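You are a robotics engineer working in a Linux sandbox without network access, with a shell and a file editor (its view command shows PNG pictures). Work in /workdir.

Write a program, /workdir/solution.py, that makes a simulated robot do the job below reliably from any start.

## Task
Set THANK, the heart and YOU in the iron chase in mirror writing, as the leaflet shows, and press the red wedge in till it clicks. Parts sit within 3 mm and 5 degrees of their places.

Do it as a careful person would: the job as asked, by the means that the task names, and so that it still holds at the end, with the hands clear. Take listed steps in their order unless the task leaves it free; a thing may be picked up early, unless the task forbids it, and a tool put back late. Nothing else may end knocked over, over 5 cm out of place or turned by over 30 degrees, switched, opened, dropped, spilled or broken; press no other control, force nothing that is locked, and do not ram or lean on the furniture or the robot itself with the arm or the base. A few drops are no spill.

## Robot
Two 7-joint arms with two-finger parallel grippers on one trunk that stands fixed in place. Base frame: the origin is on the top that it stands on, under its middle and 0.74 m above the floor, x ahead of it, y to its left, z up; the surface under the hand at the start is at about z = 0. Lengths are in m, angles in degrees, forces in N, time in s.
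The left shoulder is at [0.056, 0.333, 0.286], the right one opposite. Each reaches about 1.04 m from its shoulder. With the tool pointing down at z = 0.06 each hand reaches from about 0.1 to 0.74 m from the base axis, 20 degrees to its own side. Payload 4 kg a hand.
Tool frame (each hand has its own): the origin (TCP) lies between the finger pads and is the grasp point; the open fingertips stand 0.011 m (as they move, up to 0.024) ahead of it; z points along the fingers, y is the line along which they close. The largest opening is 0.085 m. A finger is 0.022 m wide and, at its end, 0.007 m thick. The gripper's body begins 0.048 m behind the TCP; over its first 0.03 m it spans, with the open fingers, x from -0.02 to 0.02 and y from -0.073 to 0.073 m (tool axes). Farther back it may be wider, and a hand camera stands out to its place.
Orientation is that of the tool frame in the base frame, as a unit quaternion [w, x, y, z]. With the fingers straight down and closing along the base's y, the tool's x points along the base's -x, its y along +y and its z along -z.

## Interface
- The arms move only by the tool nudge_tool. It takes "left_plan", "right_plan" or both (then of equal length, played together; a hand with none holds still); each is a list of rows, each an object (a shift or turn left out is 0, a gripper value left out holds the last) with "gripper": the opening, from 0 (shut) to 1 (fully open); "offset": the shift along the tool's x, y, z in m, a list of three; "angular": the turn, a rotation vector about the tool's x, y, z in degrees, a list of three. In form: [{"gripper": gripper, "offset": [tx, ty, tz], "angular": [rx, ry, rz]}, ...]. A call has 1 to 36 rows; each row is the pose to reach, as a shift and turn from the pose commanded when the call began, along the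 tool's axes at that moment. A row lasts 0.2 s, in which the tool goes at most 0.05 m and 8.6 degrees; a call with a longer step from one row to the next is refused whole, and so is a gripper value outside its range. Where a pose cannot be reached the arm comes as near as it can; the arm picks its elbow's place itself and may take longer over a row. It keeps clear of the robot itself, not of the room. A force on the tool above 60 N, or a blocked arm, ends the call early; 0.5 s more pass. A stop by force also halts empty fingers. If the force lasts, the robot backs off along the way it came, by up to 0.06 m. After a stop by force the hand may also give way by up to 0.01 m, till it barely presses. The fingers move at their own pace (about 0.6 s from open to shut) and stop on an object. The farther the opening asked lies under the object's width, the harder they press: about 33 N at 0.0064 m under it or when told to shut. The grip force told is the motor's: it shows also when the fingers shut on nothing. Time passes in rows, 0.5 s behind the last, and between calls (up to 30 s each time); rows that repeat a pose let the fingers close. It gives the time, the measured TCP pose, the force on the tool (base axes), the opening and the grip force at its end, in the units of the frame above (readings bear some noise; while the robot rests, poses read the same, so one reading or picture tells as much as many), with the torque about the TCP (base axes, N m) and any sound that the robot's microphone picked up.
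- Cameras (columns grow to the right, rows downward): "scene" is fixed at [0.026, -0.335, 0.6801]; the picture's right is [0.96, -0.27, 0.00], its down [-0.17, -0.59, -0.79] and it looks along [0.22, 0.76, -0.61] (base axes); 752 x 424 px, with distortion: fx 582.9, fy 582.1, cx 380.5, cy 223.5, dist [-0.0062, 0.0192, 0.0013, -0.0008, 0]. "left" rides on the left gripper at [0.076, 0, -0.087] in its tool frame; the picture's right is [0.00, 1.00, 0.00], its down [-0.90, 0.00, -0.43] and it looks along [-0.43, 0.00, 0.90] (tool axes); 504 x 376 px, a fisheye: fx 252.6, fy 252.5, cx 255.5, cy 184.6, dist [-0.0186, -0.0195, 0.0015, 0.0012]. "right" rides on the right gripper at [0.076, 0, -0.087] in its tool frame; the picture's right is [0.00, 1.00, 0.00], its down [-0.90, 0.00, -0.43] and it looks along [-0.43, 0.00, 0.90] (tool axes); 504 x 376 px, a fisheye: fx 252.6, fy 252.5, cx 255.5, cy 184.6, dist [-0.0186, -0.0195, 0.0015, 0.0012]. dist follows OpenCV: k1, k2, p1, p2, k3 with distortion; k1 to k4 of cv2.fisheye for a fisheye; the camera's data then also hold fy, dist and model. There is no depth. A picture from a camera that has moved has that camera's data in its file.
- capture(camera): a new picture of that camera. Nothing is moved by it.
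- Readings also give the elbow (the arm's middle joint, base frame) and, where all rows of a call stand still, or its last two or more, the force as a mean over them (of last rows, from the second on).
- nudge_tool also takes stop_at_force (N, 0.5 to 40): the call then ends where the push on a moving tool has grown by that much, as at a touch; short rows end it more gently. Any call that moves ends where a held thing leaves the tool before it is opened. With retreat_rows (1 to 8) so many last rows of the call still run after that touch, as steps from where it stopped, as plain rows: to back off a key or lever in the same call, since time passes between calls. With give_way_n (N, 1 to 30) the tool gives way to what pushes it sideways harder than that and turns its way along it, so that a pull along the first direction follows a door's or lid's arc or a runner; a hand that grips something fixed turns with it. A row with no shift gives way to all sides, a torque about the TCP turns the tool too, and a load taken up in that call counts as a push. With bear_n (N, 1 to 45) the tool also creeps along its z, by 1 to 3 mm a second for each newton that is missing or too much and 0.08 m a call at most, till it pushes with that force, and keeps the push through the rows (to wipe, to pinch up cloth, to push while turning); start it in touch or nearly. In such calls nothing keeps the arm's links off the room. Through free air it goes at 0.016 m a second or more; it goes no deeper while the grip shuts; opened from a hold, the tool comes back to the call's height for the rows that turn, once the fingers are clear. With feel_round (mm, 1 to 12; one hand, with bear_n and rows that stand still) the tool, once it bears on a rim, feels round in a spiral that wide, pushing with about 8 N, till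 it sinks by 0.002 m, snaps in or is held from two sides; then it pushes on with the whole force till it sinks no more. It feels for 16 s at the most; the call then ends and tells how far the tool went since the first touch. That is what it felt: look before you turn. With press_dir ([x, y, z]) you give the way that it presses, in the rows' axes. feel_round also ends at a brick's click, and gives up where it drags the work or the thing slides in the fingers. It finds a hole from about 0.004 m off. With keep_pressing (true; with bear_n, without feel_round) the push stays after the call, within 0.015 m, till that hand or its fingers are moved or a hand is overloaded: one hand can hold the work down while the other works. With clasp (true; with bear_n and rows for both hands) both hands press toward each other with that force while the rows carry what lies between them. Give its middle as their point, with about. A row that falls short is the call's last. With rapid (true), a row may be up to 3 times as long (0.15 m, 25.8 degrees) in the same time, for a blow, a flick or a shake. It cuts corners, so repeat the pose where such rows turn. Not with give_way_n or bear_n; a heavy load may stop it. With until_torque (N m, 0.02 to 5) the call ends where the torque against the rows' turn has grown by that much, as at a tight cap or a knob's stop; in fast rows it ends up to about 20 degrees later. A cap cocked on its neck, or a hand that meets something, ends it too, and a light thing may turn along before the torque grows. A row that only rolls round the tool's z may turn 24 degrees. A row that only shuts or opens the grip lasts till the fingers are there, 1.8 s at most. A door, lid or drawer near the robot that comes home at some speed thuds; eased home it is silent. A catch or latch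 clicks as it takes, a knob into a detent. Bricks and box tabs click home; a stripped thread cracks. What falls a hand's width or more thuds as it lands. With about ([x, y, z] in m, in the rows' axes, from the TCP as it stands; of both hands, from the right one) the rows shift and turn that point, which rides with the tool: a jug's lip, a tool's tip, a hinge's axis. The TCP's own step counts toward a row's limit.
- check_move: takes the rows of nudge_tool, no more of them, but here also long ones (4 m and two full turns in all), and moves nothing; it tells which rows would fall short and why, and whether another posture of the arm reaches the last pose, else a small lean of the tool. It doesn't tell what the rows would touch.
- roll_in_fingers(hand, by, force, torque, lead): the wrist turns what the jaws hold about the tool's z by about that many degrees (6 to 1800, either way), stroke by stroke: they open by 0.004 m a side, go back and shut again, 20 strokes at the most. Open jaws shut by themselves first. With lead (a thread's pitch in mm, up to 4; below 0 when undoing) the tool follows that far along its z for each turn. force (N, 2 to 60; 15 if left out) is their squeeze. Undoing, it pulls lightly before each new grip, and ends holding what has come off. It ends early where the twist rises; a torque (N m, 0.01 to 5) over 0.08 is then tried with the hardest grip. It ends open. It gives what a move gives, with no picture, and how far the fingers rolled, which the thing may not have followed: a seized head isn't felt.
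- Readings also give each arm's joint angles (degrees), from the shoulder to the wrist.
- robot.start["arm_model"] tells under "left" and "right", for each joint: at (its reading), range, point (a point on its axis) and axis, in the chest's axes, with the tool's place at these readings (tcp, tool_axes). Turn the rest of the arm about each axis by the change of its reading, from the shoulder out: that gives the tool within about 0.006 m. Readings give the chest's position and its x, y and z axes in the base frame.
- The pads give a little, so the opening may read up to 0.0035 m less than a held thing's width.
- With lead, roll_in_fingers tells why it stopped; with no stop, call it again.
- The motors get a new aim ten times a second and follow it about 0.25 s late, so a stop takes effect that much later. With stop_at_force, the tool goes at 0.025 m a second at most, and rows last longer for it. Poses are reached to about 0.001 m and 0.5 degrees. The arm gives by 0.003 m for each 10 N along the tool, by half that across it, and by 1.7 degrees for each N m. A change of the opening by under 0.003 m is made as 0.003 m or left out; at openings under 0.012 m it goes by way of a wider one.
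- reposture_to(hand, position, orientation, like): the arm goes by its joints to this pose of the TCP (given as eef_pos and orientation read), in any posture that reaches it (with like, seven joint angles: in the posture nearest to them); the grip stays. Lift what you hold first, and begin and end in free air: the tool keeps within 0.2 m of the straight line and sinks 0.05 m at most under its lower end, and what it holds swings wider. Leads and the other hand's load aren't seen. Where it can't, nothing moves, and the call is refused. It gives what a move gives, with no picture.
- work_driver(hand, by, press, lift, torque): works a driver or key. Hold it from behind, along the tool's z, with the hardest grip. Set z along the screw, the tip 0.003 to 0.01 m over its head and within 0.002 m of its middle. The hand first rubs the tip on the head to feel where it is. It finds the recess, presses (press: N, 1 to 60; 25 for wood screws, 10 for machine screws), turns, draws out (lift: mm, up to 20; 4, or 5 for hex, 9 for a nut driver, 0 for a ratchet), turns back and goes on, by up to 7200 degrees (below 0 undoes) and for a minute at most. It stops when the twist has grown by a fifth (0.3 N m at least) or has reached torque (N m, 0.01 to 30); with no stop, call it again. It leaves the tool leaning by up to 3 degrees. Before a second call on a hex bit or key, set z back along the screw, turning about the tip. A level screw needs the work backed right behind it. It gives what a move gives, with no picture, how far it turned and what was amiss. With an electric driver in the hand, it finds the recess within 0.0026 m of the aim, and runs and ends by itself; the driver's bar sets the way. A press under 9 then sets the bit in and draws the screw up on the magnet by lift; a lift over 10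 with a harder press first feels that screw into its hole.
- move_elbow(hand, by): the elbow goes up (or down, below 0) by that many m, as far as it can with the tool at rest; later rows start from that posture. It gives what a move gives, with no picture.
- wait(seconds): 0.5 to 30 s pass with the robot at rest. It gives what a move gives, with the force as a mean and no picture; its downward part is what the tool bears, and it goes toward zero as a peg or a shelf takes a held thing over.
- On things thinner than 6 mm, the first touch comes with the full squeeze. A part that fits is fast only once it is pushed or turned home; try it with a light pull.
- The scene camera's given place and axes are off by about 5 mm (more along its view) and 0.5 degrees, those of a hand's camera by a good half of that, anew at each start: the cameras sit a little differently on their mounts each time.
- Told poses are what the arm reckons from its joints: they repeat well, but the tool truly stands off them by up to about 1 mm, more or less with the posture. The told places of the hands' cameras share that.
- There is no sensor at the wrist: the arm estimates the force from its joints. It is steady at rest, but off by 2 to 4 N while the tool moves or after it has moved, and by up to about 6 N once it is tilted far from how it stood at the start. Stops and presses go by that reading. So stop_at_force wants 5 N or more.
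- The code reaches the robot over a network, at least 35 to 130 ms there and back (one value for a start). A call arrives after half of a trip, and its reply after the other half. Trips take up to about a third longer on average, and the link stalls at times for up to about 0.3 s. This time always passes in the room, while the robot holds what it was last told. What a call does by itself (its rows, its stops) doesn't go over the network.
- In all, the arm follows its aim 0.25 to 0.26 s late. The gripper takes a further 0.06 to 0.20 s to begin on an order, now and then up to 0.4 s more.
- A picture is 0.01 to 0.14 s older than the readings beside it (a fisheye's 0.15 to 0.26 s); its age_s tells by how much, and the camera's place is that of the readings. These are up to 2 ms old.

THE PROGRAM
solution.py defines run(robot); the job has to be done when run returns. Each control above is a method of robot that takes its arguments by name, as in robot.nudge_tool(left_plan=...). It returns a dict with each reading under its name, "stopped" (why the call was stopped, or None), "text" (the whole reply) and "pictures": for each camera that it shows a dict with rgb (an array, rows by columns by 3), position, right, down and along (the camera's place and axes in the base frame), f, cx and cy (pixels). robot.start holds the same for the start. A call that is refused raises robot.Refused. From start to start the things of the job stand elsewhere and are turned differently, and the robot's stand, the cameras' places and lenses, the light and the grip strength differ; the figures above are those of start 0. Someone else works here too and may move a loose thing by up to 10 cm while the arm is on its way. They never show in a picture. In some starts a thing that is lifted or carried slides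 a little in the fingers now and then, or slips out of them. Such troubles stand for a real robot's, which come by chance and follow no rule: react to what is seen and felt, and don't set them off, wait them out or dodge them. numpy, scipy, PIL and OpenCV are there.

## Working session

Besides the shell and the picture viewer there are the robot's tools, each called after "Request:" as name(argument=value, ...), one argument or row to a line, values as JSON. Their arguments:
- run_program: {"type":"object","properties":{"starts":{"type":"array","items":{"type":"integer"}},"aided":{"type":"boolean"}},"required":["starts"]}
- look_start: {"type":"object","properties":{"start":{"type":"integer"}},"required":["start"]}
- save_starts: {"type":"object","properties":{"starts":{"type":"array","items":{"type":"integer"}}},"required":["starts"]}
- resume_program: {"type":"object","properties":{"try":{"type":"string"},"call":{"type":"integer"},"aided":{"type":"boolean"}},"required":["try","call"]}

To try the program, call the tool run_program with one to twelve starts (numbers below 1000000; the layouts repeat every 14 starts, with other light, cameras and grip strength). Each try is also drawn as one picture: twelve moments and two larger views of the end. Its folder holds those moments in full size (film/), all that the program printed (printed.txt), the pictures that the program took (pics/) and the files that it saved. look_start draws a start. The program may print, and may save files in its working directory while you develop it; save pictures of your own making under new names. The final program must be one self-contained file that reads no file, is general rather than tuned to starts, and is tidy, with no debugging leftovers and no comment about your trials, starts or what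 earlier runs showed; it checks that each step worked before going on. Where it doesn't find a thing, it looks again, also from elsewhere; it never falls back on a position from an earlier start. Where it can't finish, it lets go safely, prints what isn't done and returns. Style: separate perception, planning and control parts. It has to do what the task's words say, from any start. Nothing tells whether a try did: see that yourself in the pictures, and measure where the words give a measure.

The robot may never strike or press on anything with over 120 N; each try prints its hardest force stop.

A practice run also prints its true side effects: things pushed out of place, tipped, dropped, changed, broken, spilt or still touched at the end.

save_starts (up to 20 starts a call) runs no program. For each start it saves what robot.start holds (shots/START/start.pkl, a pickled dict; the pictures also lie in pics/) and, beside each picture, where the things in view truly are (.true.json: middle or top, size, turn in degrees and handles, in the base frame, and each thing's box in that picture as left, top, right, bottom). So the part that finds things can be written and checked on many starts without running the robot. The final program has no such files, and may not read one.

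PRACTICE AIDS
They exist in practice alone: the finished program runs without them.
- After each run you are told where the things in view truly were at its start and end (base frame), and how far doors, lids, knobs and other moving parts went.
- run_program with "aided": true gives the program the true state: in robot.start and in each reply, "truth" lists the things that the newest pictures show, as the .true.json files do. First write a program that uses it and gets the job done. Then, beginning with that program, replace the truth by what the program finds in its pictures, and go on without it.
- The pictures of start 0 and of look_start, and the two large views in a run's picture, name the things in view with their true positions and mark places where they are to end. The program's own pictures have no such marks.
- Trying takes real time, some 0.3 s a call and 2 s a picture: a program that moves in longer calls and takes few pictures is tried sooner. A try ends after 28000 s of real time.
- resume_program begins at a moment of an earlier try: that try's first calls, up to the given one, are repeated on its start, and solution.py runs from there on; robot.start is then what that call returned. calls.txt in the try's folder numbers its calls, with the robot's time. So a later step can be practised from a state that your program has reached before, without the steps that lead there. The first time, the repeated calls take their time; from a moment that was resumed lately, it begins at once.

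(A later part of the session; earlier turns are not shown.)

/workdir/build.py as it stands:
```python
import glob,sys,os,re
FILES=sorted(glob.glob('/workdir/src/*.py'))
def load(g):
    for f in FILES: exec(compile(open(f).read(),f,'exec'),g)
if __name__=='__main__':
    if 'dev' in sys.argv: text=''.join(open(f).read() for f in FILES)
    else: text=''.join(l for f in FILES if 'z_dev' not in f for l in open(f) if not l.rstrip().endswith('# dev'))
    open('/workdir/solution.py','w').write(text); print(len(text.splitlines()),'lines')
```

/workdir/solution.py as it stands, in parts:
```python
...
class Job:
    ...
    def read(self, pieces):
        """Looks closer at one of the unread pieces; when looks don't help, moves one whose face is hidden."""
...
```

```bash
cd /workdir && cat > lint.py <<'EOF'
import ast,sys,builtins,re
src=open(sys.argv[1] if len(sys.argv)>1 else 'solution.py').read(); t=ast.parse(src)
stored={n.id for n in ast.walk(t) if isinstance(n,ast.Name) and isinstance(n.ctx,ast.Store)}
stored|={n.name for n in ast.walk(t) if isinstance(n,(ast.FunctionDef,ast.ClassDef))}|{n.arg for n in ast.walk(t) if isinstance(n,ast.arg)}
stored|={(a.asname or a.name).split('.')[0] for n in ast.walk(t) if isinstance(n,(ast.Import,ast.ImportFrom)) for a in n.names}|{n.name for n in ast.walk(t) if isinstance(n,ast.ExceptHandler)}
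loaded={n.id for n in ast.walk(t) if isinstance(n,ast.Name) and isinstance(n.ctx,ast.Load)}
attrs={n.attr for n in ast.walk(t) if isinstance(n,ast.Attribute) and isinstance(n.ctx,ast.Load)}
sattrs={n.attr for n in ast.walk(t) if isinstance(n,ast.Attribute) and isinstance(n.ctx,ast.Store)}
print('undefined',loaded-stored-set(dir(builtins)))
print('unused',sorted((stored|sattrs)-loaded-attrs-{None,'_','__init__','__mul__'}))
own={n.attr for n in ast.walk(t) if isinstance(n,ast.Attribute) and isinstance(n.value,(ast.Name,ast.Attribute)) and (getattr(n.value,'id',None) or n.value.attr) in('self','scene','hands','arm','piece','routes','job','step','place','view','fit')}
print('unknown attrs',own-stored-sattrs)
print('long',[i+1 for i,l in enumerate(src.splitlines()) if len(l)>120])
EOF
python3 build.py && python3 lint.py && python3 build.py dev
```

```text
1939 lines
undefined set()
unused ['run']
unknown attrs set()
long [830, 1012, 1025, 1276]
2009 lines
```

Request:
run_program(
  starts=[28,29,30,31,32,33,34,35,36,37,38,39],
)

```text
start 28: the program crashed; ended at 356 s after 241 calls; force stops 0; side effects: type k is still touched; picture: runs/013_start28/film.png
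truly, at the start (base frame, m): letter t block middle [0.258, -0.004, 0.021], turned 74.0 degrees; letter h block middle [0.144, 0.192, 0.017], turned 111.0 degrees; letter a block middle [0.2, 0.304, 0.021], turned 112.0 degrees; letter n block middle [0.178, 0.461, 0.021], turned -108.0 degrees; letter k block middle [0.391, 0.551, 0.021], turned 169.0 degrees; heart block middle [0.338, 0.459, 0.021], turned 90.0 degrees; letter y block middle [0.272, 0.605, 0.021], turned 177.0 degrees; letter o block middle [0.17, 0.596, 0.021], turned -140.0 degrees; letter u block middle [0.23, 0.119, 0.021], turned 14.0 degrees; locking wedge middle [0.142, 0.136, 0.015], turned 114.0 degrees; letter s block middle [0.326, 0.115, 0.021], turned -87.0 degrees; crystal middle [0.754, 0.631, 0.18], turned -126.0 degrees; pebble middle [0.722, 0.781, 0.199], turned -150.0 degrees; pebble middle [0.722, 0.78, 0.182], turned 140.0 degrees; pebble middle [0.722, 0.78, 0.166], turned 70.0 degrees; crystal middle [0.756, 0.556, 0.17], turned -65.0 degrees
truly, at the end (base frame, m): letter t block middle [0.255, 0.202, 0.026], turned -90.0 degrees; letter h block middle [0.255, 0.222, 0.026], turned 90.0 degrees; letter a block middle [0.255, 0.244, 0.026], turned -90.0 degrees; letter n block middle [0.255, 0.269, 0.026], turned -90.0 degrees; letter k block middle [0.351, 0.585, 0.065], turned 120.0 degrees; heart block middle [0.338, 0.459, 0.021], turned 90.0 degrees; letter y block middle [0.272, 0.605, 0.021], turned 177.0 degrees; letter u block middle [0.23, 0.119, 0.021], turned 14.0 degrees; locking wedge middle [0.142, 0.136, 0.015], turned 114.0 degrees; letter e block middle [0.261, 0.555, 0.021], turned -2.0 degrees; yellow rainbow t-shirt middle [0.294, -0.249,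 0.033], its own corners (two of the hem, then the upper outer ends) [[0.228, -0.252, 0.002], [0.284, -0.254, 0.001], [0.322, -0.347, 0.001], [0.236, -0.171, 0.006]], the middle of its top edge [0.377, -0.255, 0.002], 20% lying open; wood type project board middle [0.276, 0.3, 0.005], turned -90.0 degrees; iron chase middle [0.256, 0.3, 0.017], turned -90.0 degrees; wood type leaflet middle [0.5, 0.3, 0.133], turned -90.0 degrees; crystal middle [0.756, 0.556, 0.17], turned -65.0 degrees; crystal middle [0.754, 0.631, 0.18], turned -126.0 degrees
:
  File "<frozen runpy>", line 203, in _run_module_as_main
  File "<frozen runpy>", line 88, in _run_code
  File "solution.py", line 2008, in run
    try: _run(r)
         ~~~~^^^
  File "solution.py", line 1951, in run
    job.do()
    ~~~~~~^^
  File "solution.py", line 1779, in do
    if self.next_action():
       ~~~~~~~~~~~~~~~~^^
  File "solution.py", line 1796, in next_action
    self.work_on(scene.still_to_set()[0])
    ~~~~~~~~~~~~^^^^^^^^^^^^^^^^^^^^^^^^^
  File "solution.py", line 1811, in work_on
    self.bring(piece)
    ~~~~~~~~~~^^^^^^^
  File "solution.py", line 1899, in bring
    if self.clear_away(in_the_way(scene, piece)) or self.move(piece, may_set=piece.fit.level is not None):
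                                                    ~~~~~~~~~^^^^^^^^^^^^^^^^^^^^^^^^^^^^^^^^^^^^^^^^^^^^
  File "solution.py", line 1917, in move
    hands.deliver(itertools.chain([step.place], routes.stages_for(step)))
    ~~~~~~~~~~~~~^^^^^^^^^^^^^^^^^^^^^^^^^^^^^^^^^^^^^^^^^^^^^^^^^^^^^^^^
  File "solution.py", line 1626, in deliver
    if self.travel(raised(self.tool_for(place.pose), place.box)) and self.lower(place):
                                                                     ~~~~~~~~~~^^^^^^^
  File "solution.py", line 1640, in lower
    view = self.look()
  File "solution.py", line 1562, in look
    return self.take_in(self.arm.look())
           ~~~~~~~~~~~~^^^^^^^^^^^^^^^^^
  File "solution.py", line 1556, in take_in
    if self.scene.chase_gone(view):
       ~~~~~~~~~~~~~~~~~~~~~^^^^^^
  File "solution.py", line 1035, in chase_gone
    green = view.values(view.green, rim[np.linalg.norm(rim - view.pose.p, axis=1) < 0.3])
  File "solution.py", line 330, in values
    return np.where(self.shows(points, margin), self.sample(image, self.project(points)), np.nan)
                                                ~~~~~~~~~~~^^^^^^^^^^^^^^^^^^^^^^^^^^^^^
  File "solution.py", line 318, in sample
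    return View.sample(image, pixels[None], outside)[0]
           ~~~~~~~~~~~^^^^^^^^^^^^^^^^^^^^^^^^^^^^^^
  File "solution.py", line 319, in sample
    return cv2.remap(image, pixels, None, cv2.INTER_LINEAR, borderValue=outside)
           ~~~~~~~~~^^^^^^^^^^^^^^^^^^^^^^^^^^^^^^^^^^^^^^^^^^^^^^^^^^^^^^^^^^^^
cv2.error: OpenCV(4.12.0) /io/opencv/modules/imgproc/src/imgwarp.cpp:1703: error: (-215:Assertion failed) !_map1.empty() in function 'remap'

start 29: the program crashed; ended at 378 s after 208 calls; force stops 0; side effects: none; picture: runs/013_start29/film.png
truly, at the start (base frame, m): letter t block middle [0.233, -0.053, 0.021], turned -177.0 degrees; letter h block middle [0.216, 0.032, 0.021], turned -9.0 degrees; letter a block middle [0.136, -0.009, 0.012], turned 122.0 degrees; letter n block middle [0.129, 0.335, 0.011], turned -51.0 degrees; letter k block middle [0.254, 0.346, 0.021], turned -91.0 degrees; heart block middle [0.333, 0.284, 0.021], turned 132.0 degrees; letter y block middle [0.133, 0.281, 0.014], turned -100.0 degrees; letter o block middle [0.137, 0.178, 0.012], turned -4.0 degrees; letter u block middle [0.201, 0.15, 0.021], turned 71.0 degrees; locking wedge middle [0.162, 0.042, 0.019], turned -9.0 degrees; letter s block middle [0.326, 0.015, 0.021], turned -87.0 degrees; wood type leaflet middle [0.5, 0.2, 0.133], turned -90.0 degrees; letter e block middle [0.261, 0.455, 0.021], turned -2.0 degrees; pebble middle [0.722, 0.681, 0.199], turned -150.0 degrees; pebble middle [0.722, 0.68, 0.182], turned 140.0 degrees; crystal middle [0.754, 0.531, 0.18], turned -126.0 degrees
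truly, at the end (base frame, m): letter t block middle [0.256, 0.103, 0.026], turned -90.0 degrees; letter h block middle [0.256, 0.123, 0.026], turned 90.0 degrees; letter a block middle [0.186, -0.042, 0.021], turned 180.0 degrees; letter n block middle [0.129, 0.335, 0.011], turned -51.0 degrees; letter k block middle [0.254, 0.346, 0.021], turned -91.0 degrees; heart block middle [0.333, 0.284, 0.021], turned 132.0 degrees; letter y block middle [0.133, 0.281, 0.014], turned -100.0 degrees; letter o block middle [0.137, 0.178, 0.012], turned -4.0 degrees; letter u block middle [0.201, 0.15, 0.021], turned 71.0 degrees; locking wedge middle [0.162, 0.042, 0.019], turned -9.0 degrees; yellow rainbow t-shirt middle [0.294, -0.349, 0.033], its own corners (two of the hem, then the upper outer ends) [[0.228, -0.352, 0.002], [0.284, -0.354, 0.001], [0.322, -0.447, 0.001], [0.236, -0.271, 0.006]], the middle of its top edge [0.377, -0.355, 0.002], 20% lying open; letter s block middle [0.326, 0.015, 0.021], turned -87.0 degrees
npy.run_path("solution.py")["run"](Robot())
  File "solution.py", line 2008, in run
    try: _run(r)
         ~~~~^^^
  File "solution.py", line 1951, in run
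    job.do()
    ~~~~~~^^
  File "solution.py", line 1779, in do
    if self.next_action():
       ~~~~~~~~~~~~~~~~^^
  File "solution.py", line 1796, in next_action
    self.work_on(scene.still_to_set()[0])
    ~~~~~~~~~~~~^^^^^^^^^^^^^^^^^^^^^^^^^
  File "solution.py", line 1813, in work_on
    self.read(sorted(unread, key=lambda piece: piece.name != name))
    ~~~~~~~~~^^^^^^^^^^^^^^^^^^^^^^^^^^^^^^^^^^^^^^^^^^^^^^^^^^^^^^
  File "solution.py", line 1874, in read
    if not any(self.move(piece, may_set=False, may_turn_over=piece.moves > 0)
           ~~~^^^^^^^^^^^^^^^^^^^^^^^^^^^^^^^^^^^^^^^^^^^^^^^^^^^^^^^^^^^^^^^
               for piece in pieces if not piece.upright):
               ^^^^^^^^^^^^^^^^^^^^^^^^^^^^^^^^^^^^^^^^^
  File "solution.py", line 1874, in <genexpr>
    if not any(self.move(piece, may_set=False, may_turn_over=piece.moves > 0)
               ~~~~~~~~~^^^^^^^^^^^^^^^^^^^^^^^^^^^^^^^^^^^^^^^^^^^^^^^^^^^^^
  File "solution.py", line 1914, in move
    if step and hands.pick(piece, step, way):
                ~~~~~~~~~~^^^^^^^^^^^^^^^^^^
  File "solution.py", line 1593, in pick
    if not scene.confirm(piece, self.look()) or scene.is_set(piece) != was_set:
                                ~~~~~~~~~^^
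  File "solution.py", line 1562, in look
    return self.take_in(self.arm.look())
           ~~~~~~~~~~~~^^^^^^^^^^^^^^^^^
  File "solution.py", line 1556, in take_in
    if self.scene.chase_gone(view):
       ~~~~~~~~~~~~~~~~~~~~~^^^^^^
  File "solution.py", line 1035, in chase_gone
    green = view.values(view.green, rim[np.linalg.norm(rim - view.pose.p, axis=1) < 0.3])
  File "solution.py", line 330, in values
    return np.where(self.shows(points, margin), self.sample(image, self.project(points)), np.nan)
                                                ~~~~~~~~~~~^^^^^^^^^^^^^^^^^^^^^^^^^^^^^
  File "solution.py", line 318, in sample
    return View.sample(image, pixels[None], outside)[0]
           ~~~~~~~~~~~^^^^^^^^^^^^^^^^^^^^^^^^^^^^^^
  File "solution.py", line 319, in sample
    return cv2.remap(image, pixels, None, cv2.INTER_LINEAR, borderValue=outside)
           ~~~~~~~~~^^^^^^^^^^^^^^^^^^^^^^^^^^^^^^^^^^^^^^^^^^^^^^^^^^^^^^^^^^^^
cv2.error: OpenCV(4.12.0) /io/opencv/modules/imgproc/src/imgwarp.cpp:1703: error: (-215:Assertion failed) !_map1.empty() in function 'remap'

start 30: the program ran to its end; ended at 601 s after 429 calls; force stops 0; side effects: none; picture: runs/013_start30/film.png
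truly, at the start (base frame, m): letter t block middle [0.245, 0.01, 0.021], turned 158.0 degrees; letter h block middle [0.273, 0.08, 0.021], turned 77.0 degrees; letter a block middle [0.314, 0.3, 0.021], turned -137.0 degrees; letter n block middle [0.209, 0.539, 0.021], turned 10.0 degrees; letter k block middle [0.166, 0.571, 0.021], turned -96.0 degrees; heart block middle [0.329, 0.372, 0.021], turned -153.0 degrees; letter y block middle [0.199, 0.255, 0.021], turned 81.0 degrees; letter o block middle [0.135, 0.474, 0.01], turned -158.0 degrees; letter u block middle [0.31, 0.002, 0.021], turned 135.0 degrees; locking wedge middle [0.196, 0.193, 0.019], turned -143.0 degrees; letter s block middle [0.326, 0.115, 0.021], turned -87.0 degrees; letter e block middle [0.261, 0.555, 0.021], turned -2.0 degrees; wood type leaflet middle [0.5, 0.3, 0.133], turned -90.0 degrees; iron chase middle [0.256, 0.3, 0.017], turned -90.0 degrees; yellow rainbow t-shirt middle [0.294, -0.249, 0.033], its own corners (two of the hem, then the upper outer ends) [[0.228, -0.252, 0.002], [0.284, -0.254, 0.001], [0.322, -0.347, 0.001], [0.236, -0.171, 0.006]], the middle of its top edge [0.377, -0.255, 0.002], 20% lying open; wood type project board middle [0.276, 0.3, 0.005], turned -90.0 degrees
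truly, at the end (base frame, m): letter t block middle [0.256, 0.202, 0.026], turned -90.0 degrees; letter h block middle [0.256, 0.222, 0.026], turned 90.0 degrees; letter a block middle [0.256, 0.245, 0.026], turned -90.0 degrees; letter n block middle [0.256, 0.267, 0.026], turned 90.0 degrees; letter k block middle [0.256, 0.289, 0.026], turned -90.0 degrees; heart block middle [0.255, 0.312, 0.026], turned -90.0 degrees; letter y block middle [0.256, 0.337, 0.026], turned -90.0 degrees; letter o block middle [0.256, 0.359, 0.026], turned 90.0 degrees; letter u block middle [0.255, 0.379, 0.026], turned -90.0 degrees; locking wedge middle [0.256, 0.398, 0.024], turned -90.0 degrees; yellow rainbow t-shirt middle [0.294, -0.249, 0.033], its own corners (two of the hem, then the upper outer ends) [[0.228, -0.252, 0.002], [0.284, -0.254, 0.001], [0.322, -0.347, 0.001], [0.236, -0.171, 0.006]], the middle of its top edge [0.377, -0.255, 0.002], 20% lying open; letter e block middle [0.261, 0.555, 0.021], turned -2.0 degrees; iron chase middle [0.256, 0.3, 0.017], turned -90.0 degrees; wood type project board middle [0.276, 0.3, 0.005], turned -90.0 degrees
Going on after a mishap: the grasp of K missed.
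The line is set and the wedge has clicked in.

start 31: the program ran to its end; ended at 1785 s after 1088 calls; force stops 0; side effects: none; picture: runs/013_start31/film.png
truly, at the start (base frame, m): letter t block middle [0.217, 0.077, 0.021], turned -33.0 degrees; letter h block middle [0.127, 0.147, 0.014], turned -106.0 degrees; letter a block middle [0.264, 0.089, 0.021], turned -134.0 degrees; letter n block middle [0.284, 0.483, 0.021], turned -132.0 degrees; letter k block middle [0.382, 0.59, 0.021], turned 65.0 degrees; heart block middle [0.342, 0.388, 0.021], turned 89.0 degrees; letter y block middle [0.309, 0.339, 0.021], turned -2.0 degrees; letter o block middle [0.222, 0.585, 0.021], turned 3.0 degrees; letter u block middle [0.391, 0.018, 0.021], turned 142.0 degrees; locking wedge middle [0.19, 0.256, 0.019], turned 22.0 degrees; letter s block middle [0.326, 0.115, 0.021], turned -87.0 degrees; wood type leaflet middle [0.504, 0.294, 0.133], turned -90.0 degrees; letter e block middle [0.261, 0.555, 0.021], turned -2.0 degrees; wood type project board middle [0.276, 0.3, 0.005], turned -90.0 degrees; iron chase middle [0.256, 0.3, 0.017], turned -90.0 degrees; crystal middle [0.756, 0.556, 0.17], turned -65.0 degrees
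truly, at the end (base frame, m): letter t block middle [0.256, 0.204, 0.026], turned -91.0 degrees; letter h block middle [0.321, 0.541, 0.023], turned -30.0 degrees; letter a block middle [0.264, 0.089, 0.021], turned -134.0 degrees; letter n block middle [0.284, 0.483, 0.021], turned -132.0 degrees; letter k block middle [0.382, 0.59, 0.021], turned 65.0 degrees; heart block middle [0.342, 0.388, 0.021], turned 89.0 degrees; letter y block middle [0.309, 0.339, 0.021], turned -2.0 degrees; letter o block middle [0.222, 0.585, 0.021], turned 3.0 degrees; letter u block middle [0.391, 0.018, 0.021], turned 142.0 degrees; locking wedge middle [0.19, 0.256, 0.019], turned 22.0 degrees; yellow rainbow t-shirt middle [0.294, -0.249, 0.033], its own corners (two of the hem, then the upper outer ends) [[0.228, -0.252, 0.002], [0.284, -0.254, 0.001], [0.322, -0.347, 0.001], [0.236, -0.171, 0.006]], the middle of its top edge [0.377, -0.255, 0.002], 20% lying open; letter e block middle [0.261, 0.555, 0.021], turned -2.0 degrees; iron chase middle [0.256, 0.3, 0.017], turned -90.0 degrees; wood type project board middle [0.276, 0.3, 0.005], turned -90.0 degrees
Going on after a mishap: the grasp of H missed.
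Stopped because it took too many tries. Not done: H isn't set, A isn't set, N isn't set, K isn't set, heart isn't set, Y isn't set, O isn't set, U isn't set, wedge isn't set, the wedge hasn't clicked.

start 32: the program crashed; ended at 136 s after 75 calls; force stops 0; side effects: none; picture: runs/013_start32/film.png
truly, at the start (base frame, m): letter t block middle [0.219, 0.056, 0.021], turned -63.0 degrees; letter h block middle [0.262, -0.042, 0.011], turned 90.0 degrees; letter a block middle [0.313, 0.19, 0.021], turned -61.0 degrees; letter n block middle [0.145, 0.571, 0.017], turned -131.0 degrees; letter k block middle [0.299, 0.597, 0.021], turned -1.0 degrees; heart block middle [0.324, 0.421, 0.021], turned 174.0 degrees; letter y block middle [0.173, 0.282, 0.021], turned -63.0 degrees; letter o block middle [0.179, 0.521, 0.021], turned 101.0 degrees; letter u block middle [0.348, -0.005, 0.021], turned 149.0 degrees; locking wedge middle [0.261, 0.14, 0.019], turned -83.0 degrees; letter s block middle [0.326, 0.115, 0.021], turned -87.0 degrees; letter e block middle [0.261, 0.555, 0.021], turned -2.0 degrees; wood type leaflet middle [0.5, 0.3, 0.133], turned -90.0 degrees; yellow rainbow t-shirt middle [0.294, -0.249, 0.033], its own corners (two of the hem, then the upper outer ends) [[0.228, -0.252, 0.002], [0.284, -0.254, 0.001], [0.322, -0.347, 0.001], [0.236, -0.171, 0.006]], the middle of its top edge [0.377, -0.255, 0.002], 20% lying open; iron chase middle [0.256, 0.3, 0.017], turned -90.0 degrees; wood type project board middle [0.276, 0.3, 0.005], turned -90.0 degrees
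truly, at the end (base frame, m): letter t block middle [0.257, 0.202, 0.026], turned -90.0 degrees; letter h block middle [0.262, -0.042, 0.011], turned 90.0 degrees; letter a block middle [0.313, 0.19, 0.021], turned -61.0 degrees; letter n block middle [0.145, 0.571, 0.017], turned -131.0 degrees; letter k block middle [0.299, 0.597, 0.021], turned -1.0 degrees; heart block middle [0.324, 0.421, 0.021], turned 174.0 degrees; letter y block middle [0.173, 0.282, 0.021], turned -63.0 degrees; letter o block middle [0.179, 0.521, 0.021], turned 101.0 degrees; letter u block middle [0.348, -0.005, 0.021], turned 149.0 degrees; locking wedge middle [0.261, 0.14, 0.019], turned -83.0 degrees; letter s block middle [0.326, 0.115, 0.021], turned -87.0 degrees; yellow rainbow t-shirt middle [0.294, -0.249, 0.033], its own corners (two of the hem, then the upper outer ends) [[0.228, -0.252, 0.002], [0.284, -0.254, 0.001], [0.322, -0.347, 0.001], [0.236, -0.171, 0.006]], the middle of its top edge [0.377, -0.255, 0.002], 20% lying open; letter e block middle [0.261, 0.555, 0.021], turned -2.0 degrees; iron chase middle [0.256, 0.3, 0.017], turned -90.0 degrees; wood type project board middle [0.276, 0.3, 0.005], turned -90.0 degrees; wood type leaflet middle [0.5, 0.3, 0.133], turned -90.0 degrees
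Traceback (most recent call last):
  File "solution.py", line 2008, in run
    try: _run(r)
         ~~~~^^^
  File "solution.py", line 1951, in run
    job.do()
    ~~~~~~^^
  File "solution.py", line 1779, in do
    if self.next_action():
       ~~~~~~~~~~~~~~~~^^
  File "solution.py", line 1796, in next_action
    self.work_on(scene.still_to_set()[0])
    ~~~~~~~~~~~~^^^^^^^^^^^^^^^^^^^^^^^^^
  File "solution.py", line 1813, in work_on
    self.read(sorted(unread, key=lambda piece: piece.name != name))
    ~~~~~~~~~^^^^^^^^^^^^^^^^^^^^^^^^^^^^^^^^^^^^^^^^^^^^^^^^^^^^^^
  File "solution.py", line 1866, in read
    view = self.look_at(piece.fit.pose.p, direction, 0.155, 32 * DEG)
  File "solution.py", line 1858, in look_at
    return view and self.hands.take_in(view)
                    ~~~~~~~~~~~~~~~~~~^^^^^^
  File "solution.py", line 1556, in take_in
    if self.scene.chase_gone(view):
       ~~~~~~~~~~~~~~~~~~~~~^^^^^^
  File "solution.py", line 1035, in chase_gone
    green = view.values(view.green, rim[np.linalg.norm(rim - view.pose.p, axis=1) < 0.3])
  File "solution.py", line 330, in values
    return np.where(self.shows(points, margin), self.sample(image, self.project(points)), np.nan)
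                                                ~~~~~~~~~~~^^^^^^^^^^^^^^^^^^^^^^^^^^^^^
  File "solution.py", line 318, in sample
    return View.sample(image, pixels[None], outside)[0]
           ~~~~~~~~~~~^^^^^^^^^^^^^^^^^^^^^^^^^^^^^^
  File "solution.py", line 319, in sample
    return cv2.remap(image, pixels, None, cv2.INTER_LINEAR, borderValue=outside)
           ~~~~~~~~~^^^^^^^^^^^^^^^^^^^^^^^^^^^^^^^^^^^^^^^^^^^^^^^^^^^^^^^^^^^^
cv2.error: OpenCV(4.12.0) /io/opencv/modules/imgproc/src/imgwarp.cpp:1703: error: (-215:Assertion failed) !_map1.empty() in function 'remap'

start 33: the program crashed; ended at 863 s after 583 calls; force stops 0; side effects: none; picture: runs/013_start33/film.png
truly, at the start (base frame, m): letter t block middle [0.117, 0.052, 0.012], turned -13.0 degrees; letter h block middle [0.278, 0.071, 0.021], turned 47.0 degrees; letter a block middle [0.368, 0.016, 0.021], turned 15.0 degrees; letter n block middle [0.273, 0.46, 0.021], turned 34.0 degrees; letter k block middle [0.198, 0.595, 0.021], turned 149.0 degrees; heart block middle [0.326, 0.485, 0.021], turned -87.0 degrees; letter y block middle [0.163, 0.323, 0.021], turned 164.0 degrees; letter o block middle [0.171, 0.478, 0.021], turned 24.0 degrees; letter u block middle [0.13, 0.197, 0.01], turned 102.0 degrees; locking wedge middle [0.171, 0.239, 0.019], turned -109.0 degrees; letter s block middle [0.326, 0.115, 0.021], turned -87.0 degrees; wood type leaflet middle [0.5, 0.3, 0.133], turned -90.0 degrees; crystal middle [0.756, 0.556, 0.17], turned -65.0 degrees; crystal middle [0.757, 0.441, 0.167], turned -157.0 degrees; crystal middle [0.754, 0.631, 0.18], turned -126.0 degrees; letter e block middle [0.261, 0.555, 0.021], turned -2.0 degrees
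truly, at the end (base frame, m): letter t block middle [0.255, 0.203, 0.026], turned -90.0 degrees; letter h block middle [0.256, 0.223, 0.026], turned 90.0 degrees; letter a block middle [0.256, 0.245, 0.026], turned -90.0 degrees; letter n block middle [0.256, 0.268, 0.026], turned 90.0 degrees; letter k block middle [0.256, 0.289, 0.026], turned -90.0 degrees; heart block middle [0.256, 0.313, 0.026], turned -90.0 degrees; letter y block middle [0.256, 0.337, 0.026], turned -90.0 degrees; letter o block middle [0.256, 0.359, 0.026], turned 90.0 degrees; letter u block middle [0.256, 0.379, 0.026], turned -90.0 degrees; locking wedge middle [0.256, 0.398, 0.026], turned -90.0 degrees; letter e block middle [0.261, 0.555, 0.021], turned -2.0 degrees; yellow rainbow t-shirt middle [0.294, -0.249, 0.033], its own corners (two of the hem, then the upper outer ends) [[0.228, -0.252, 0.002], [0.284, -0.254, 0.001], [0.322, -0.347, 0.001], [0.236, -0.171, 0.006]], the middle of its top edge [0.377, -0.255, 0.002], 20% lying open; iron chase middle [0.256, 0.301, 0.017], turned -90.0 degrees; wood type project board middle [0.276, 0.3, 0.005], turned -90.0 degrees; wood type leaflet middle [0.5, 0.3, 0.133], turned -90.0 degrees; crystal middle [0.756, 0.556, 0.17], turned -65.0 degrees
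Traceback (most recent call last):
  File "solution.py", line 2008, in run
    try: _run(r)
         ~~~~^^^
  File "solution.py", line 1951, in run
    job.do()
    ~~~~~~^^
  File "solution.py", line 1779, in do
    if self.next_action():
       ~~~~~~~~~~~~~~~~^^
  File "solution.py", line 1796, in next_action
    self.work_on(scene.still_to_set()[0])
    ~~~~~~~~~~~~^^^^^^^^^^^^^^^^^^^^^^^^^
  File "solution.py", line 1815, in work_on
    self.search(name)
    ~~~~~~~~~~~^^^^^^
  File "solution.py", line 1888, in search
    self.look_at(*self.stations.pop(0), 0.21 + 0.02 * self.searches, 50 * DEG)
    ~~~~~~~~~~~~^^^^^^^^^^^^^^^^^^^^^^^^^^^^^^^^^^^^^^^^^^^^^^^^^^^^^^^^^^^^^^
  File "solution.py", line 1858, in look_at
    return view and self.hands.take_in(view)
                    ~~~~~~~~~~~~~~~~~~^^^^^^
  File "solution.py", line 1556, in take_in
    if self.scene.chase_gone(view):
       ~~~~~~~~~~~~~~~~~~~~~^^^^^^
  File "solution.py", line 1035, in chase_gone
    green = view.values(view.green, rim[np.linalg.norm(rim - view.pose.p, axis=1) < 0.3])
  File "solution.py", line 330, in values
    return np.where(self.shows(points, margin), self.sample(image, self.project(points)), np.nan)
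                                                ~~~~~~~~~~~^^^^^^^^^^^^^^^^^^^^^^^^^^^^^
  File "solution.py", line 318, in sample
    return View.sample(image, pixels[None], outside)[0]
           ~~~~~~~~~~~^^^^^^^^^^^^^^^^^^^^^^^^^^^^^^
  File "solution.py", line 319, in sample
    return cv2.remap(image, pixels, None, cv2.INTER_LINEAR, borderValue=outside)
           ~~~~~~~~~^^^^^^^^^^^^^^^^^^^^^^^^^^^^^^^^^^^^^^^^^^^^^^^^^^^^^^^^^^^^
cv2.error: OpenCV(4.12.0) /io/opencv/modules/imgproc/src/imgwarp.cpp:1703: error: (-215:Assertion failed) !_map1.empty() in function 'remap'

start 34: the program crashed; ended at 292 s after 211 calls; force stops 0; side effects: none; picture: runs/013_start34/film.png
truly, at the start (base frame, m): letter t block middle [0.18, -0.043, 0.012], turned 58.0 degrees; letter h block middle [0.21, 0.142, 0.021], turned -98.0 degrees; letter a block middle [0.2, 0.249, 0.021], turned -159.0 degrees; letter n block middle [0.163, 0.448, 0.021], turned 167.0 degrees; letter k block middle [0.135, 0.382, 0.011], turned 38.0 degrees; heart block middle [0.349, 0.416, 0.021], turned -65.0 degrees; letter y block middle [0.242, 0.458, 0.021], turned 41.0 degrees; letter o block middle [0.328, 0.6, 0.021], turned -102.0 degrees; letter u block middle [0.163, 0.156, 0.021], turned 138.0 degrees; locking wedge middle [0.388, 0.0, 0.019], turned -139.0 degrees; letter s block middle [0.326, 0.115, 0.021], turned -87.0 degrees; letter e block middle [0.261, 0.555, 0.021], turned -2.0 degrees; wood type leaflet middle [0.5, 0.3, 0.133], turned -90.0 degrees; iron chase middle [0.256, 0.3, 0.017], turned -90.0 degrees; yellow rainbow t-shirt middle [0.294, -0.249, 0.033], its own corners (two of the hem, then the upper outer ends) [[0.228, -0.252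, 0.002], [0.284, -0.254, 0.001], [0.322, -0.347, 0.001], [0.236, -0.171, 0.006]], the middle of its top edge [0.377, -0.255, 0.002], 20% lying open; wood type project board middle [0.276, 0.3, 0.005], turned -90.0 degrees
truly, at the end (base frame, m): letter t block middle [0.255, 0.202, 0.026], turned -90.0 degrees; letter h block middle [0.255, 0.223, 0.026], turned 90.0 degrees; letter a block middle [0.255, 0.245, 0.026], turned -90.0 degrees; letter n block middle [0.255, 0.268, 0.026], turned 90.0 degrees; letter k block middle [0.135, 0.382, 0.011], turned 38.0 degrees; heart block middle [0.349, 0.416, 0.021], turned -65.0 degrees; letter y block middle [0.242, 0.458, 0.021], turned 41.0 degrees; letter o block middle [0.328, 0.6, 0.021], turned -102.0 degrees; letter u block middle [0.163, 0.156, 0.021], turned 138.0 degrees; locking wedge middle [0.388, 0.0, 0.019], turned -139.0 degrees; letter s block middle [0.326, 0.115, 0.021], turned -87.0 degrees; letter e block middle [0.261, 0.555, 0.021], turned -2.0 degrees; yellow rainbow t-shirt middle [0.294, -0.249, 0.033], its own corners (two of the hem, then the upper outer ends) [[0.228, -0.252, 0.002], [0.284, -0.254, 0.001], [0.322, -0.347, 0.001], [0.236, -0.171, 0.006]], the middle of its top edge [0.377, -0.255, 0.002], 20% lying open; wood type leaflet middle [0.5, 0.3, 0.133], turned -90.0 degrees; wood type project board middle [0.276, 0.3, 0.005], turned -90.0 degrees; iron chase middle [0.256, 0.3, 0.017], turned -90.0 degrees
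Traceback (most recent call last):
  File "solution.py", line 2008, in run
    try: _run(r)
         ~~~~^^^
  File "solution.py", line 1951, in run
    job.do()
    ~~~~~~^^
  File "solution.py", line 1779, in do
    if self.next_action():
       ~~~~~~~~~~~~~~~~^^
  File "solution.py", line 1796, in next_action
    self.work_on(scene.still_to_set()[0])
    ~~~~~~~~~~~~^^^^^^^^^^^^^^^^^^^^^^^^^
  File "solution.py", line 1813, in work_on
    self.read(sorted(unread, key=lambda piece: piece.name != name))
    ~~~~~~~~~^^^^^^^^^^^^^^^^^^^^^^^^^^^^^^^^^^^^^^^^^^^^^^^^^^^^^^
  File "solution.py", line 1866, in read
    view = self.look_at(piece.fit.pose.p, direction, 0.155, 32 * DEG)
  File "solution.py", line 1858, in look_at
    return view and self.hands.take_in(view)
                    ~~~~~~~~~~~~~~~~~~^^^^^^
  File "solution.py", line 1556, in take_in
    if self.scene.chase_gone(view):
       ~~~~~~~~~~~~~~~~~~~~~^^^^^^
  File "solution.py", line 1035, in chase_gone
    green = view.values(view.green, rim[np.linalg.norm(rim - view.pose.p, axis=1) < 0.3])
  File "solution.py", line 330, in values
    return np.where(self.shows(points, margin), self.sample(image, self.project(points)), np.nan)
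                                                ~~~~~~~~~~~^^^^^^^^^^^^^^^^^^^^^^^^^^^^^
  File "solution.py", line 318, in sample
    return View.sample(image, pixels[None], outside)[0]
           ~~~~~~~~~~~^^^^^^^^^^^^^^^^^^^^^^^^^^^^^^
  File "solution.py", line 319, in sample
    return cv2.remap(image, pixels, None, cv2.INTER_LINEAR, borderValue=outside)
           ~~~~~~~~~^^^^^^^^^^^^^^^^^^^^^^^^^^^^^^^^^^^^^^^^^^^^^^^^^^^^^^^^^^^^
cv2.error: OpenCV(4.12.0) /io/opencv/modules/imgproc/src/imgwarp.cpp:1703: error: (-215:Assertion failed) !_map1.empty() in function 'remap'

start 35: the program crashed; ended at 888 s after 694 calls; force stops 0; side effects: none; picture: runs/013_start35/film.png
truly, at the start (base frame, m): letter t block middle [0.242, -0.056, 0.021], turned 24.0 degrees; letter h block middle [0.141, 0.173, 0.016], turned 105.0 degrees; letter a block middle [0.129, 0.058, 0.014], turned -81.0 degrees; letter n block middle [0.211, 0.535, 0.011], turned 120.0 degrees; letter k block middle [0.143, 0.232, 0.012], turned -11.0 degrees; heart block middle [0.334, 0.248, 0.021], turned -132.0 degrees; letter y block middle [0.134, 0.298, 0.011], turned -118.0 degrees; letter o block middle [0.201, 0.389, 0.021], turned 136.0 degrees; letter u block middle [0.241, 0.022, 0.021], turned -71.0 degrees; locking wedge middle [0.131, 0.097, 0.009], turned 11.0 degrees; letter s block middle [0.326, 0.015, 0.021], turned -87.0 degrees; wood type leaflet middle [0.5, 0.2, 0.133], turned -90.0 degrees; iron chase middle [0.256, 0.2, 0.017], turned -90.0 degrees; wood type project board middle [0.276, 0.2, 0.005], turned -90.0 degrees; letter e block middle [0.261, 0.455, 0.021], turned -2.0 degrees; pebble middle [0.722, 0.681, 0.199], turned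 -150.0 degrees
truly, at the end (base frame, m): letter t block middle [0.257, 0.102, 0.026], turned -90.0 degrees; letter h block middle [0.257, 0.123, 0.026], turned -90.0 degrees; letter a block middle [0.129, 0.058, 0.014], turned -81.0 degrees; letter n block middle [0.211, 0.535, 0.011], turned 120.0 degrees; letter k block middle [0.143, 0.232, 0.012], turned -11.0 degrees; heart block middle [0.334, 0.248, 0.021], turned -132.0 degrees; letter y block middle [0.134, 0.298, 0.011], turned -118.0 degrees; letter o block middle [0.201, 0.389, 0.021], turned 136.0 degrees; letter u block middle [0.241, 0.022, 0.021], turned -71.0 degrees; locking wedge middle [0.131, 0.097, 0.009], turned 11.0 degrees; letter e block middle [0.261, 0.455, 0.021], turned -2.0 degrees; yellow rainbow t-shirt middle [0.294, -0.349, 0.033], its own corners (two of the hem, then the upper outer ends) [[0.228, -0.352, 0.002], [0.284, -0.354, 0.001], [0.322, -0.447, 0.001], [0.236, -0.271, 0.006]], the middle of its top edge [0.377, -0.355, 0.002], 20% lying open; iron chase middle [0.256, 0.2, 0.017], turned -90.0 degrees; wood type project board middle [0.276, 0.2, 0.005], turned -90.0 degrees; letter s block middle [0.326, 0.015, 0.021], turned -87.0 degrees; wood type leaflet middle [0.5, 0.2, 0.133], turned -90.0 degrees
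Going on after a mishap: the chase isn't where it was.
Traceback (most recent call last):
  File "solution.py", line 2008, in run
    try: _run(r)
         ~~~~^^^
  File "solution.py", line 1951, in run
    job.do()
    ~~~~~~^^
  File "solution.py", line 1779, in do
    if self.next_action():
       ~~~~~~~~~~~~~~~~^^
  File "solution.py", line 1796, in next_action
    self.work_on(scene.still_to_set()[0])
    ~~~~~~~~~~~~^^^^^^^^^^^^^^^^^^^^^^^^^
  File "solution.py", line 1813, in work_on
    self.read(sorted(unread, key=lambda piece: piece.name != name))
    ~~~~~~~~~^^^^^^^^^^^^^^^^^^^^^^^^^^^^^^^^^^^^^^^^^^^^^^^^^^^^^^
  File "solution.py", line 1866, in read
    view = self.look_at(piece.fit.pose.p, direction, 0.155, 32 * DEG)
  File "solution.py", line 1858, in look_at
    return view and self.hands.take_in(view)
                    ~~~~~~~~~~~~~~~~~~^^^^^^
  File "solution.py", line 1556, in take_in
    if self.scene.chase_gone(view):
       ~~~~~~~~~~~~~~~~~~~~~^^^^^^
  File "solution.py", line 1035, in chase_gone
    green = view.values(view.green, rim[np.linalg.norm(rim - view.pose.p, axis=1) < 0.3])
  File "solution.py", line 330, in values
    return np.where(self.shows(points, margin), self.sample(image, self.project(points)), np.nan)
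                                                ~~~~~~~~~~~^^^^^^^^^^^^^^^^^^^^^^^^^^^^^
  File "solution.py", line 318, in sample
    return View.sample(image, pixels[None], outside)[0]
           ~~~~~~~~~~~^^^^^^^^^^^^^^^^^^^^^^^^^^^^^^
  File "solution.py", line 319, in sample
    return cv2.remap(image, pixels, None, cv2.INTER_LINEAR, borderValue=outside)
           ~~~~~~~~~^^^^^^^^^^^^^^^^^^^^^^^^^^^^^^^^^^^^^^^^^^^^^^^^^^^^^^^^^^^^
cv2.error: OpenCV(4.12.0) /io/opencv/modules/imgproc/src/imgwarp.cpp:1703: error: (-215:Assertion failed) !_map1.empty() in function 'remap'

start 36: the program crashed; ended at 94 s after 41 calls; force stops 0; side effects: none; picture: runs/013_start36/film.png
truly, at the start (base frame, m): letter t block middle [0.239, -0.103, 0.021], turned -97.0 degrees; letter h block middle [0.13, 0.123, 0.011], turned 176.0 degrees; letter a block middle [0.14, 0.008, 0.016], turned 43.0 degrees; letter n block middle [0.374, 0.467, 0.021], turned -57.0 degrees; letter k block middle [0.183, 0.361, 0.021], turned 5.0 degrees; heart block middle [0.33, 0.299, 0.021], turned -50.0 degrees; letter y block middle [0.324, 0.425, 0.021], turned 33.0 degrees; letter o block middle [0.245, 0.398, 0.021], turned -75.0 degrees; letter u block middle [0.289, -0.03, 0.021], turned -119.0 degrees; locking wedge middle [0.173, 0.295, 0.019], turned 128.0 degrees; letter s block middle [0.326, 0.015, 0.021], turned -87.0 degrees; wood type leaflet middle [0.5, 0.2, 0.133], turned -90.0 degrees; pebble middle [0.722, 0.681, 0.199], turned -150.0 degrees; pebble middle [0.722, 0.68, 0.182], turned 140.0 degrees; iron chase middle [0.256, 0.2, 0.017], turned -90.0 degrees; pebble middle [0.722, 0.68, 0.166], turned 70.0 degrees
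truly, at the end (base frame, m): letter t block middle [0.239, -0.103, 0.021], turned -97.0 degrees; letter h block middle [0.13, 0.123, 0.011], turned 176.0 degrees; letter a block middle [0.14, 0.008, 0.016], turned 43.0 degrees; letter n block middle [0.374, 0.467, 0.021], turned -57.0 degrees; letter k block middle [0.183, 0.361, 0.021], turned 5.0 degrees; heart block middle [0.33, 0.299, 0.021], turned -50.0 degrees; letter y block middle [0.324, 0.425, 0.021], turned 33.0 degrees; letter o block middle [0.245, 0.398, 0.021], turned -75.0 degrees; letter u block middle [0.289, -0.03, 0.021], turned -119.0 degrees; locking wedge middle [0.173, 0.295, 0.019], turned 128.0 degrees; letter s block middle [0.326, 0.015, 0.021], turned -87.0 degrees; yellow rainbow t-shirt middle [0.294, -0.349, 0.033], its own corners (two of the hem, then the upper outer ends) [[0.228, -0.352, 0.002], [0.284, -0.354, 0.001], [0.322, -0.447, 0.001], [0.237, -0.271, 0.006]], the middle of its top edge [0.377, -0.355, 0.002], 20% lying open; iron chase middle [0.256, 0.2, 0.017], turned -90.0 degrees; wood type project board middle [0.276, 0.2, 0.005], turned -90.0 degrees; wood type leaflet middle [0.5, 0.2, 0.133], turned -90.0 degrees
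Traceback (most recent call last):
  File "solution.py", line 2008, in run
    try: _run(r)
         ~~~~^^^
  File "solution.py", line 1951, in run
    job.do()
    ~~~~~~^^
  File "solution.py", line 1779, in do
    if self.next_action():
       ~~~~~~~~~~~~~~~~^^
  File "solution.py", line 1796, in next_action
    self.work_on(scene.still_to_set()[0])
    ~~~~~~~~~~~~^^^^^^^^^^^^^^^^^^^^^^^^^
  File "solution.py", line 1811, in work_on
    self.bring(piece)
    ~~~~~~~~~~^^^^^^^
  File "solution.py", line 1899, in bring
    if self.clear_away(in_the_way(scene, piece)) or self.move(piece, may_set=piece.fit.level is not None):
                                                    ~~~~~~~~~^^^^^^^^^^^^^^^^^^^^^^^^^^^^^^^^^^^^^^^^^^^^
  File "solution.py", line 1914, in move
    if step and hands.pick(piece, step, way):
                ~~~~~~~~~~^^^^^^^^^^^^^^^^^^
  File "solution.py", line 1593, in pick
    if not scene.confirm(piece, self.look()) or scene.is_set(piece) != was_set:
                                ~~~~~~~~~^^
  File "solution.py", line 1562, in look
    return self.take_in(self.arm.look())
           ~~~~~~~~~~~~^^^^^^^^^^^^^^^^^
  File "solution.py", line 1556, in take_in
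    if self.scene.chase_gone(view):
       ~~~~~~~~~~~~~~~~~~~~~^^^^^^
  File "solution.py", line 1035, in chase_gone
    green = view.values(view.green, rim[np.linalg.norm(rim - view.pose.p, axis=1) < 0.3])
  File "solution.py", line 330, in values
    return np.where(self.shows(points, margin), self.sample(image, self.project(points)), np.nan)
                                                ~~~~~~~~~~~^^^^^^^^^^^^^^^^^^^^^^^^^^^^^
  File "solution.py", line 318, in sample
    return View.sample(image, pixels[None], outside)[0]
           ~~~~~~~~~~~^^^^^^^^^^^^^^^^^^^^^^^^^^^^^^
  File "solution.py", line 319, in sample
    return cv2.remap(image, pixels, None, cv2.INTER_LINEAR, borderValue=outside)
           ~~~~~~~~~^^^^^^^^^^^^^^^^^^^^^^^^^^^^^^^^^^^^^^^^^^^^^^^^^^^^^^^^^^^^
cv2.error: OpenCV(4.12.0) /io/opencv/modules/imgproc/src/imgwarp.cpp:1703: error: (-215:Assertion failed) !_map1.empty() in function 'remap'

start 37: the program ran to its end; ended at 915 s after 658 calls; force stops 0; side effects: none; picture: runs/013_start37/film.png
truly, at the start (base frame, m): letter t block middle [0.127, 0.008, 0.012], turned 170.0 degrees; letter h block middle [0.13, 0.348, 0.011], turned -11.0 degrees; letter a block middle [0.324, 0.074, 0.021], turned -103.0 degrees; letter n block middle [0.2, 0.337, 0.021], turned -177.0 degrees; letter k block middle [0.2, 0.148, 0.021], turned -12.0 degrees; heart block middle [0.351, 0.167, 0.021], turned -71.0 degrees; letter y block middle [0.28, 0.454, 0.021], turned -144.0 degrees; letter o block middle [0.185, 0.428, 0.021], turned 99.0 degrees; letter u block middle [0.296, 0.016, 0.021], turned -72.0 degrees; locking wedge middle [0.392, 0.012, 0.019], turned -128.0 degrees; letter s block middle [0.326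, 0.115, 0.021], turned -87.0 degrees; wood type leaflet middle [0.5, 0.3, 0.133], turned -90.0 degrees; crystal middle [0.757, 0.441, 0.167], turned -157.0 degrees; crystal middle [0.756, 0.556, 0.17], turned -65.0 degrees; iron chase middle [0.256, 0.3, 0.017], turned -90.0 degrees; wood type project board middle [0.276, 0.3, 0.005], turned -90.0 degrees
truly, at the end (base frame, m): letter t block middle [0.256, 0.202, 0.026], turned -90.0 degrees; letter h block middle [0.261, 0.104, 0.02], turned 6.0 degrees; letter a block middle [0.324, 0.074, 0.021], turned -103.0 degrees; letter n block middle [0.2, 0.337, 0.021], turned -177.0 degrees; letter k block middle [0.2, 0.148, 0.021], turned -12.0 degrees; heart block middle [0.351, 0.167, 0.021], turned -71.0 degrees; letter y block middle [0.28, 0.454, 0.021], turned -144.0 degrees; letter o block middle [0.185, 0.428, 0.021], turned 99.0 degrees; letter u block middle [0.296, 0.016, 0.021], turned -72.0 degrees; locking wedge middle [0.392, 0.012, 0.019], turned -128.0 degrees; yellow rainbow t-shirt middle [0.294, -0.249, 0.033], its own corners (two of the hem, then the upper outer ends) [[0.228, -0.252, 0.002], [0.284, -0.254, 0.001], [0.322, -0.347, 0.001], [0.236, -0.171, 0.006]], the middle of its top edge [0.377, -0.255, 0.002], 20% lying open; letter e block middle [0.261, 0.555, 0.021], turned -2.0 degrees; iron chase middle [0.256, 0.3, 0.017], turned -90.0 degrees; wood type project board middle [0.276, 0.3, 0.005], turned -90.0 degrees
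Stopped because it took too many tries. Not done: H isn't set, A isn't set, N isn't set, K isn't set, heart isn't set, Y isn't set, O isn't set, U isn't set, wedge isn't set, the wedge hasn't clicked.

start 38: the program crashed; ended at 471 s after 332 calls; force stops 0; side effects: none; picture: runs/013_start38/film.png
truly, at the start (base frame, m): letter t block middle [0.202, 0.071, 0.021], turned 148.0 degrees; letter h block middle [0.302, 0.071, 0.021], turned -5.0 degrees; letter a block middle [0.201, 0.146, 0.021], turned -155.0 degrees; letter n block middle [0.169, 0.35, 0.021], turned 18.0 degrees; letter k block middle [0.161, 0.294, 0.021], turned -99.0 degrees; heart block middle [0.355, 0.475, 0.021], turned 142.0 degrees; letter y block middle [0.39, 0.619, 0.018], turned -150.0 degrees; letter o block middle [0.236, 0.483, 0.021], turned -161.0 degrees; letter u block middle [0.295, -0.035, 0.01], turned -56.0 degrees; locking wedge middle [0.332, 0.004, 0.019], turned 164.0 degrees; wood type leaflet middle [0.5, 0.3, 0.133], turned -90.0 degrees; letter s block middle [0.326, 0.115, 0.021], turned -87.0 degrees; letter e block middle [0.261, 0.555, 0.021], turned -2.0 degrees; iron chase middle [0.256, 0.3, 0.017], turned -90.0 degrees; crystal middle [0.757, 0.441, 0.167], turned -157.0 degrees; wood type project board middle [0.276, 0.3, 0.005], turned -90.0 degrees
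truly, at the end (base frame, m): letter t block middle [0.256, 0.202, 0.026], turned -90.0 degrees; letter h block middle [0.256, 0.222, 0.026], turned 90.0 degrees; letter a block middle [0.256, 0.244, 0.026], turned -90.0 degrees; letter n block middle [0.256, 0.267, 0.026], turned 90.0 degrees; letter k block middle [0.256, 0.288, 0.026], turned -90.0 degrees; heart block middle [0.256, 0.312, 0.026], turned -90.0 degrees; letter y block middle [0.256, 0.337, 0.026], turned -90.0 degrees; letter o block middle [0.256, 0.358, 0.026], turned 90.0 degrees; letter u block middle [0.295, -0.035, 0.01], turned -56.0 degrees; locking wedge middle [0.332, 0.004, 0.019], turned 164.0 degrees; letter s block middle [0.326, 0.115, 0.021], turned -87.0 degrees; yellow rainbow t-shirt middle [0.294, -0.249, 0.033], its own corners (two of the hem, then the upper outer ends) [[0.228, -0.252, 0.002], [0.284, -0.254, 0.001], [0.322, -0.347, 0.001], [0.236, -0.171, 0.006]], the middle of its top edge [0.377, -0.255, 0.002], 20% lying open; letter e block middle [0.261, 0.555, 0.021], turned -2.0 degrees; iron chase middle [0.256, 0.3, 0.017], turned -90.0 degrees; wood type project board middle [0.276, 0.3, 0.005], turned -90.0 degrees; wood type leaflet middle [0.5, 0.3, 0.133], turned -90.0 degrees
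Traceback (most recent call last):
  File "solution.py", line 2008, in run
    try: _run(r)
         ~~~~^^^
  File "solution.py", line 1951, in run
    job.do()
    ~~~~~~^^
  File "solution.py", line 1779, in do
    if self.next_action():
       ~~~~~~~~~~~~~~~~^^
  File "solution.py", line 1796, in next_action
    self.work_on(scene.still_to_set()[0])
    ~~~~~~~~~~~~^^^^^^^^^^^^^^^^^^^^^^^^^
  File "solution.py", line 1813, in work_on
    self.read(sorted(unread, key=lambda piece: piece.name != name))
    ~~~~~~~~~^^^^^^^^^^^^^^^^^^^^^^^^^^^^^^^^^^^^^^^^^^^^^^^^^^^^^^
  File "solution.py", line 1866, in read
    view = self.look_at(piece.fit.pose.p, direction, 0.155, 32 * DEG)
  File "solution.py", line 1858, in look_at
    return view and self.hands.take_in(view)
                    ~~~~~~~~~~~~~~~~~~^^^^^^
  File "solution.py", line 1556, in take_in
    if self.scene.chase_gone(view):
       ~~~~~~~~~~~~~~~~~~~~~^^^^^^
  File "solution.py", line 1035, in chase_gone
    green = view.values(view.green, rim[np.linalg.norm(rim - view.pose.p, axis=1) < 0.3])
  File "solution.py", line 330, in values
    return np.where(self.shows(points, margin), self.sample(image, self.project(points)), np.nan)
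                                                ~~~~~~~~~~~^^^^^^^^^^^^^^^^^^^^^^^^^^^^^
  File "solution.py", line 318, in sample
    return View.sample(image, pixels[None], outside)[0]
           ~~~~~~~~~~~^^^^^^^^^^^^^^^^^^^^^^^^^^^^^^
  File "solution.py", line 319, in sample
    return cv2.remap(image, pixels, None, cv2.INTER_LINEAR, borderValue=outside)
           ~~~~~~~~~^^^^^^^^^^^^^^^^^^^^^^^^^^^^^^^^^^^^^^^^^^^^^^^^^^^^^^^^^^^^
cv2.error: OpenCV(4.12.0) /io/opencv/modules/imgproc/src/imgwarp.cpp:1703: error: (-215:Assertion failed) !_map1.empty() in function 'remap'

start 39: the program crashed; ended at 120 s after 63 calls; force stops 0; side effects: none; picture: runs/013_start39/film.png
truly, at the start (base frame, m): letter t block middle [0.255, 0.005, 0.021], turned -36.0 degrees; letter h block middle [0.395, 0.009, 0.021], turned 137.0 degrees; letter a block middle [0.144, 0.184, 0.016], turned -92.0 degrees; letter n block middle [0.348, 0.623, 0.016], turned -177.0 degrees; letter k block middle [0.294, 0.604, 0.021], turned 108.0 degrees; heart block middle [0.326, 0.485, 0.021], turned -87.0 degrees; letter y block middle [0.181, 0.295, 0.021], turned 145.0 degrees; letter o block middle [0.183, 0.608, 0.021], turned -113.0 degrees; letter u block middle [0.35, -0.006, 0.021], turned -85.0 degrees; locking wedge middle [0.246, 0.116, 0.019], turned -160.0 degrees; letter s block middle [0.326, 0.115, 0.021], turned -87.0 degrees; letter e block middle [0.261, 0.555, 0.021], turned -2.0 degrees; crystal middle [0.754, 0.631, 0.18], turned -126.0 degrees; pebble middle [0.722, 0.781, 0.199], turned -150.0 degrees; pebble middle [0.722, 0.78, 0.182], turned 140.0 degrees; crystal middle [0.756, 0.556, 0.17], turned -65.0 degrees
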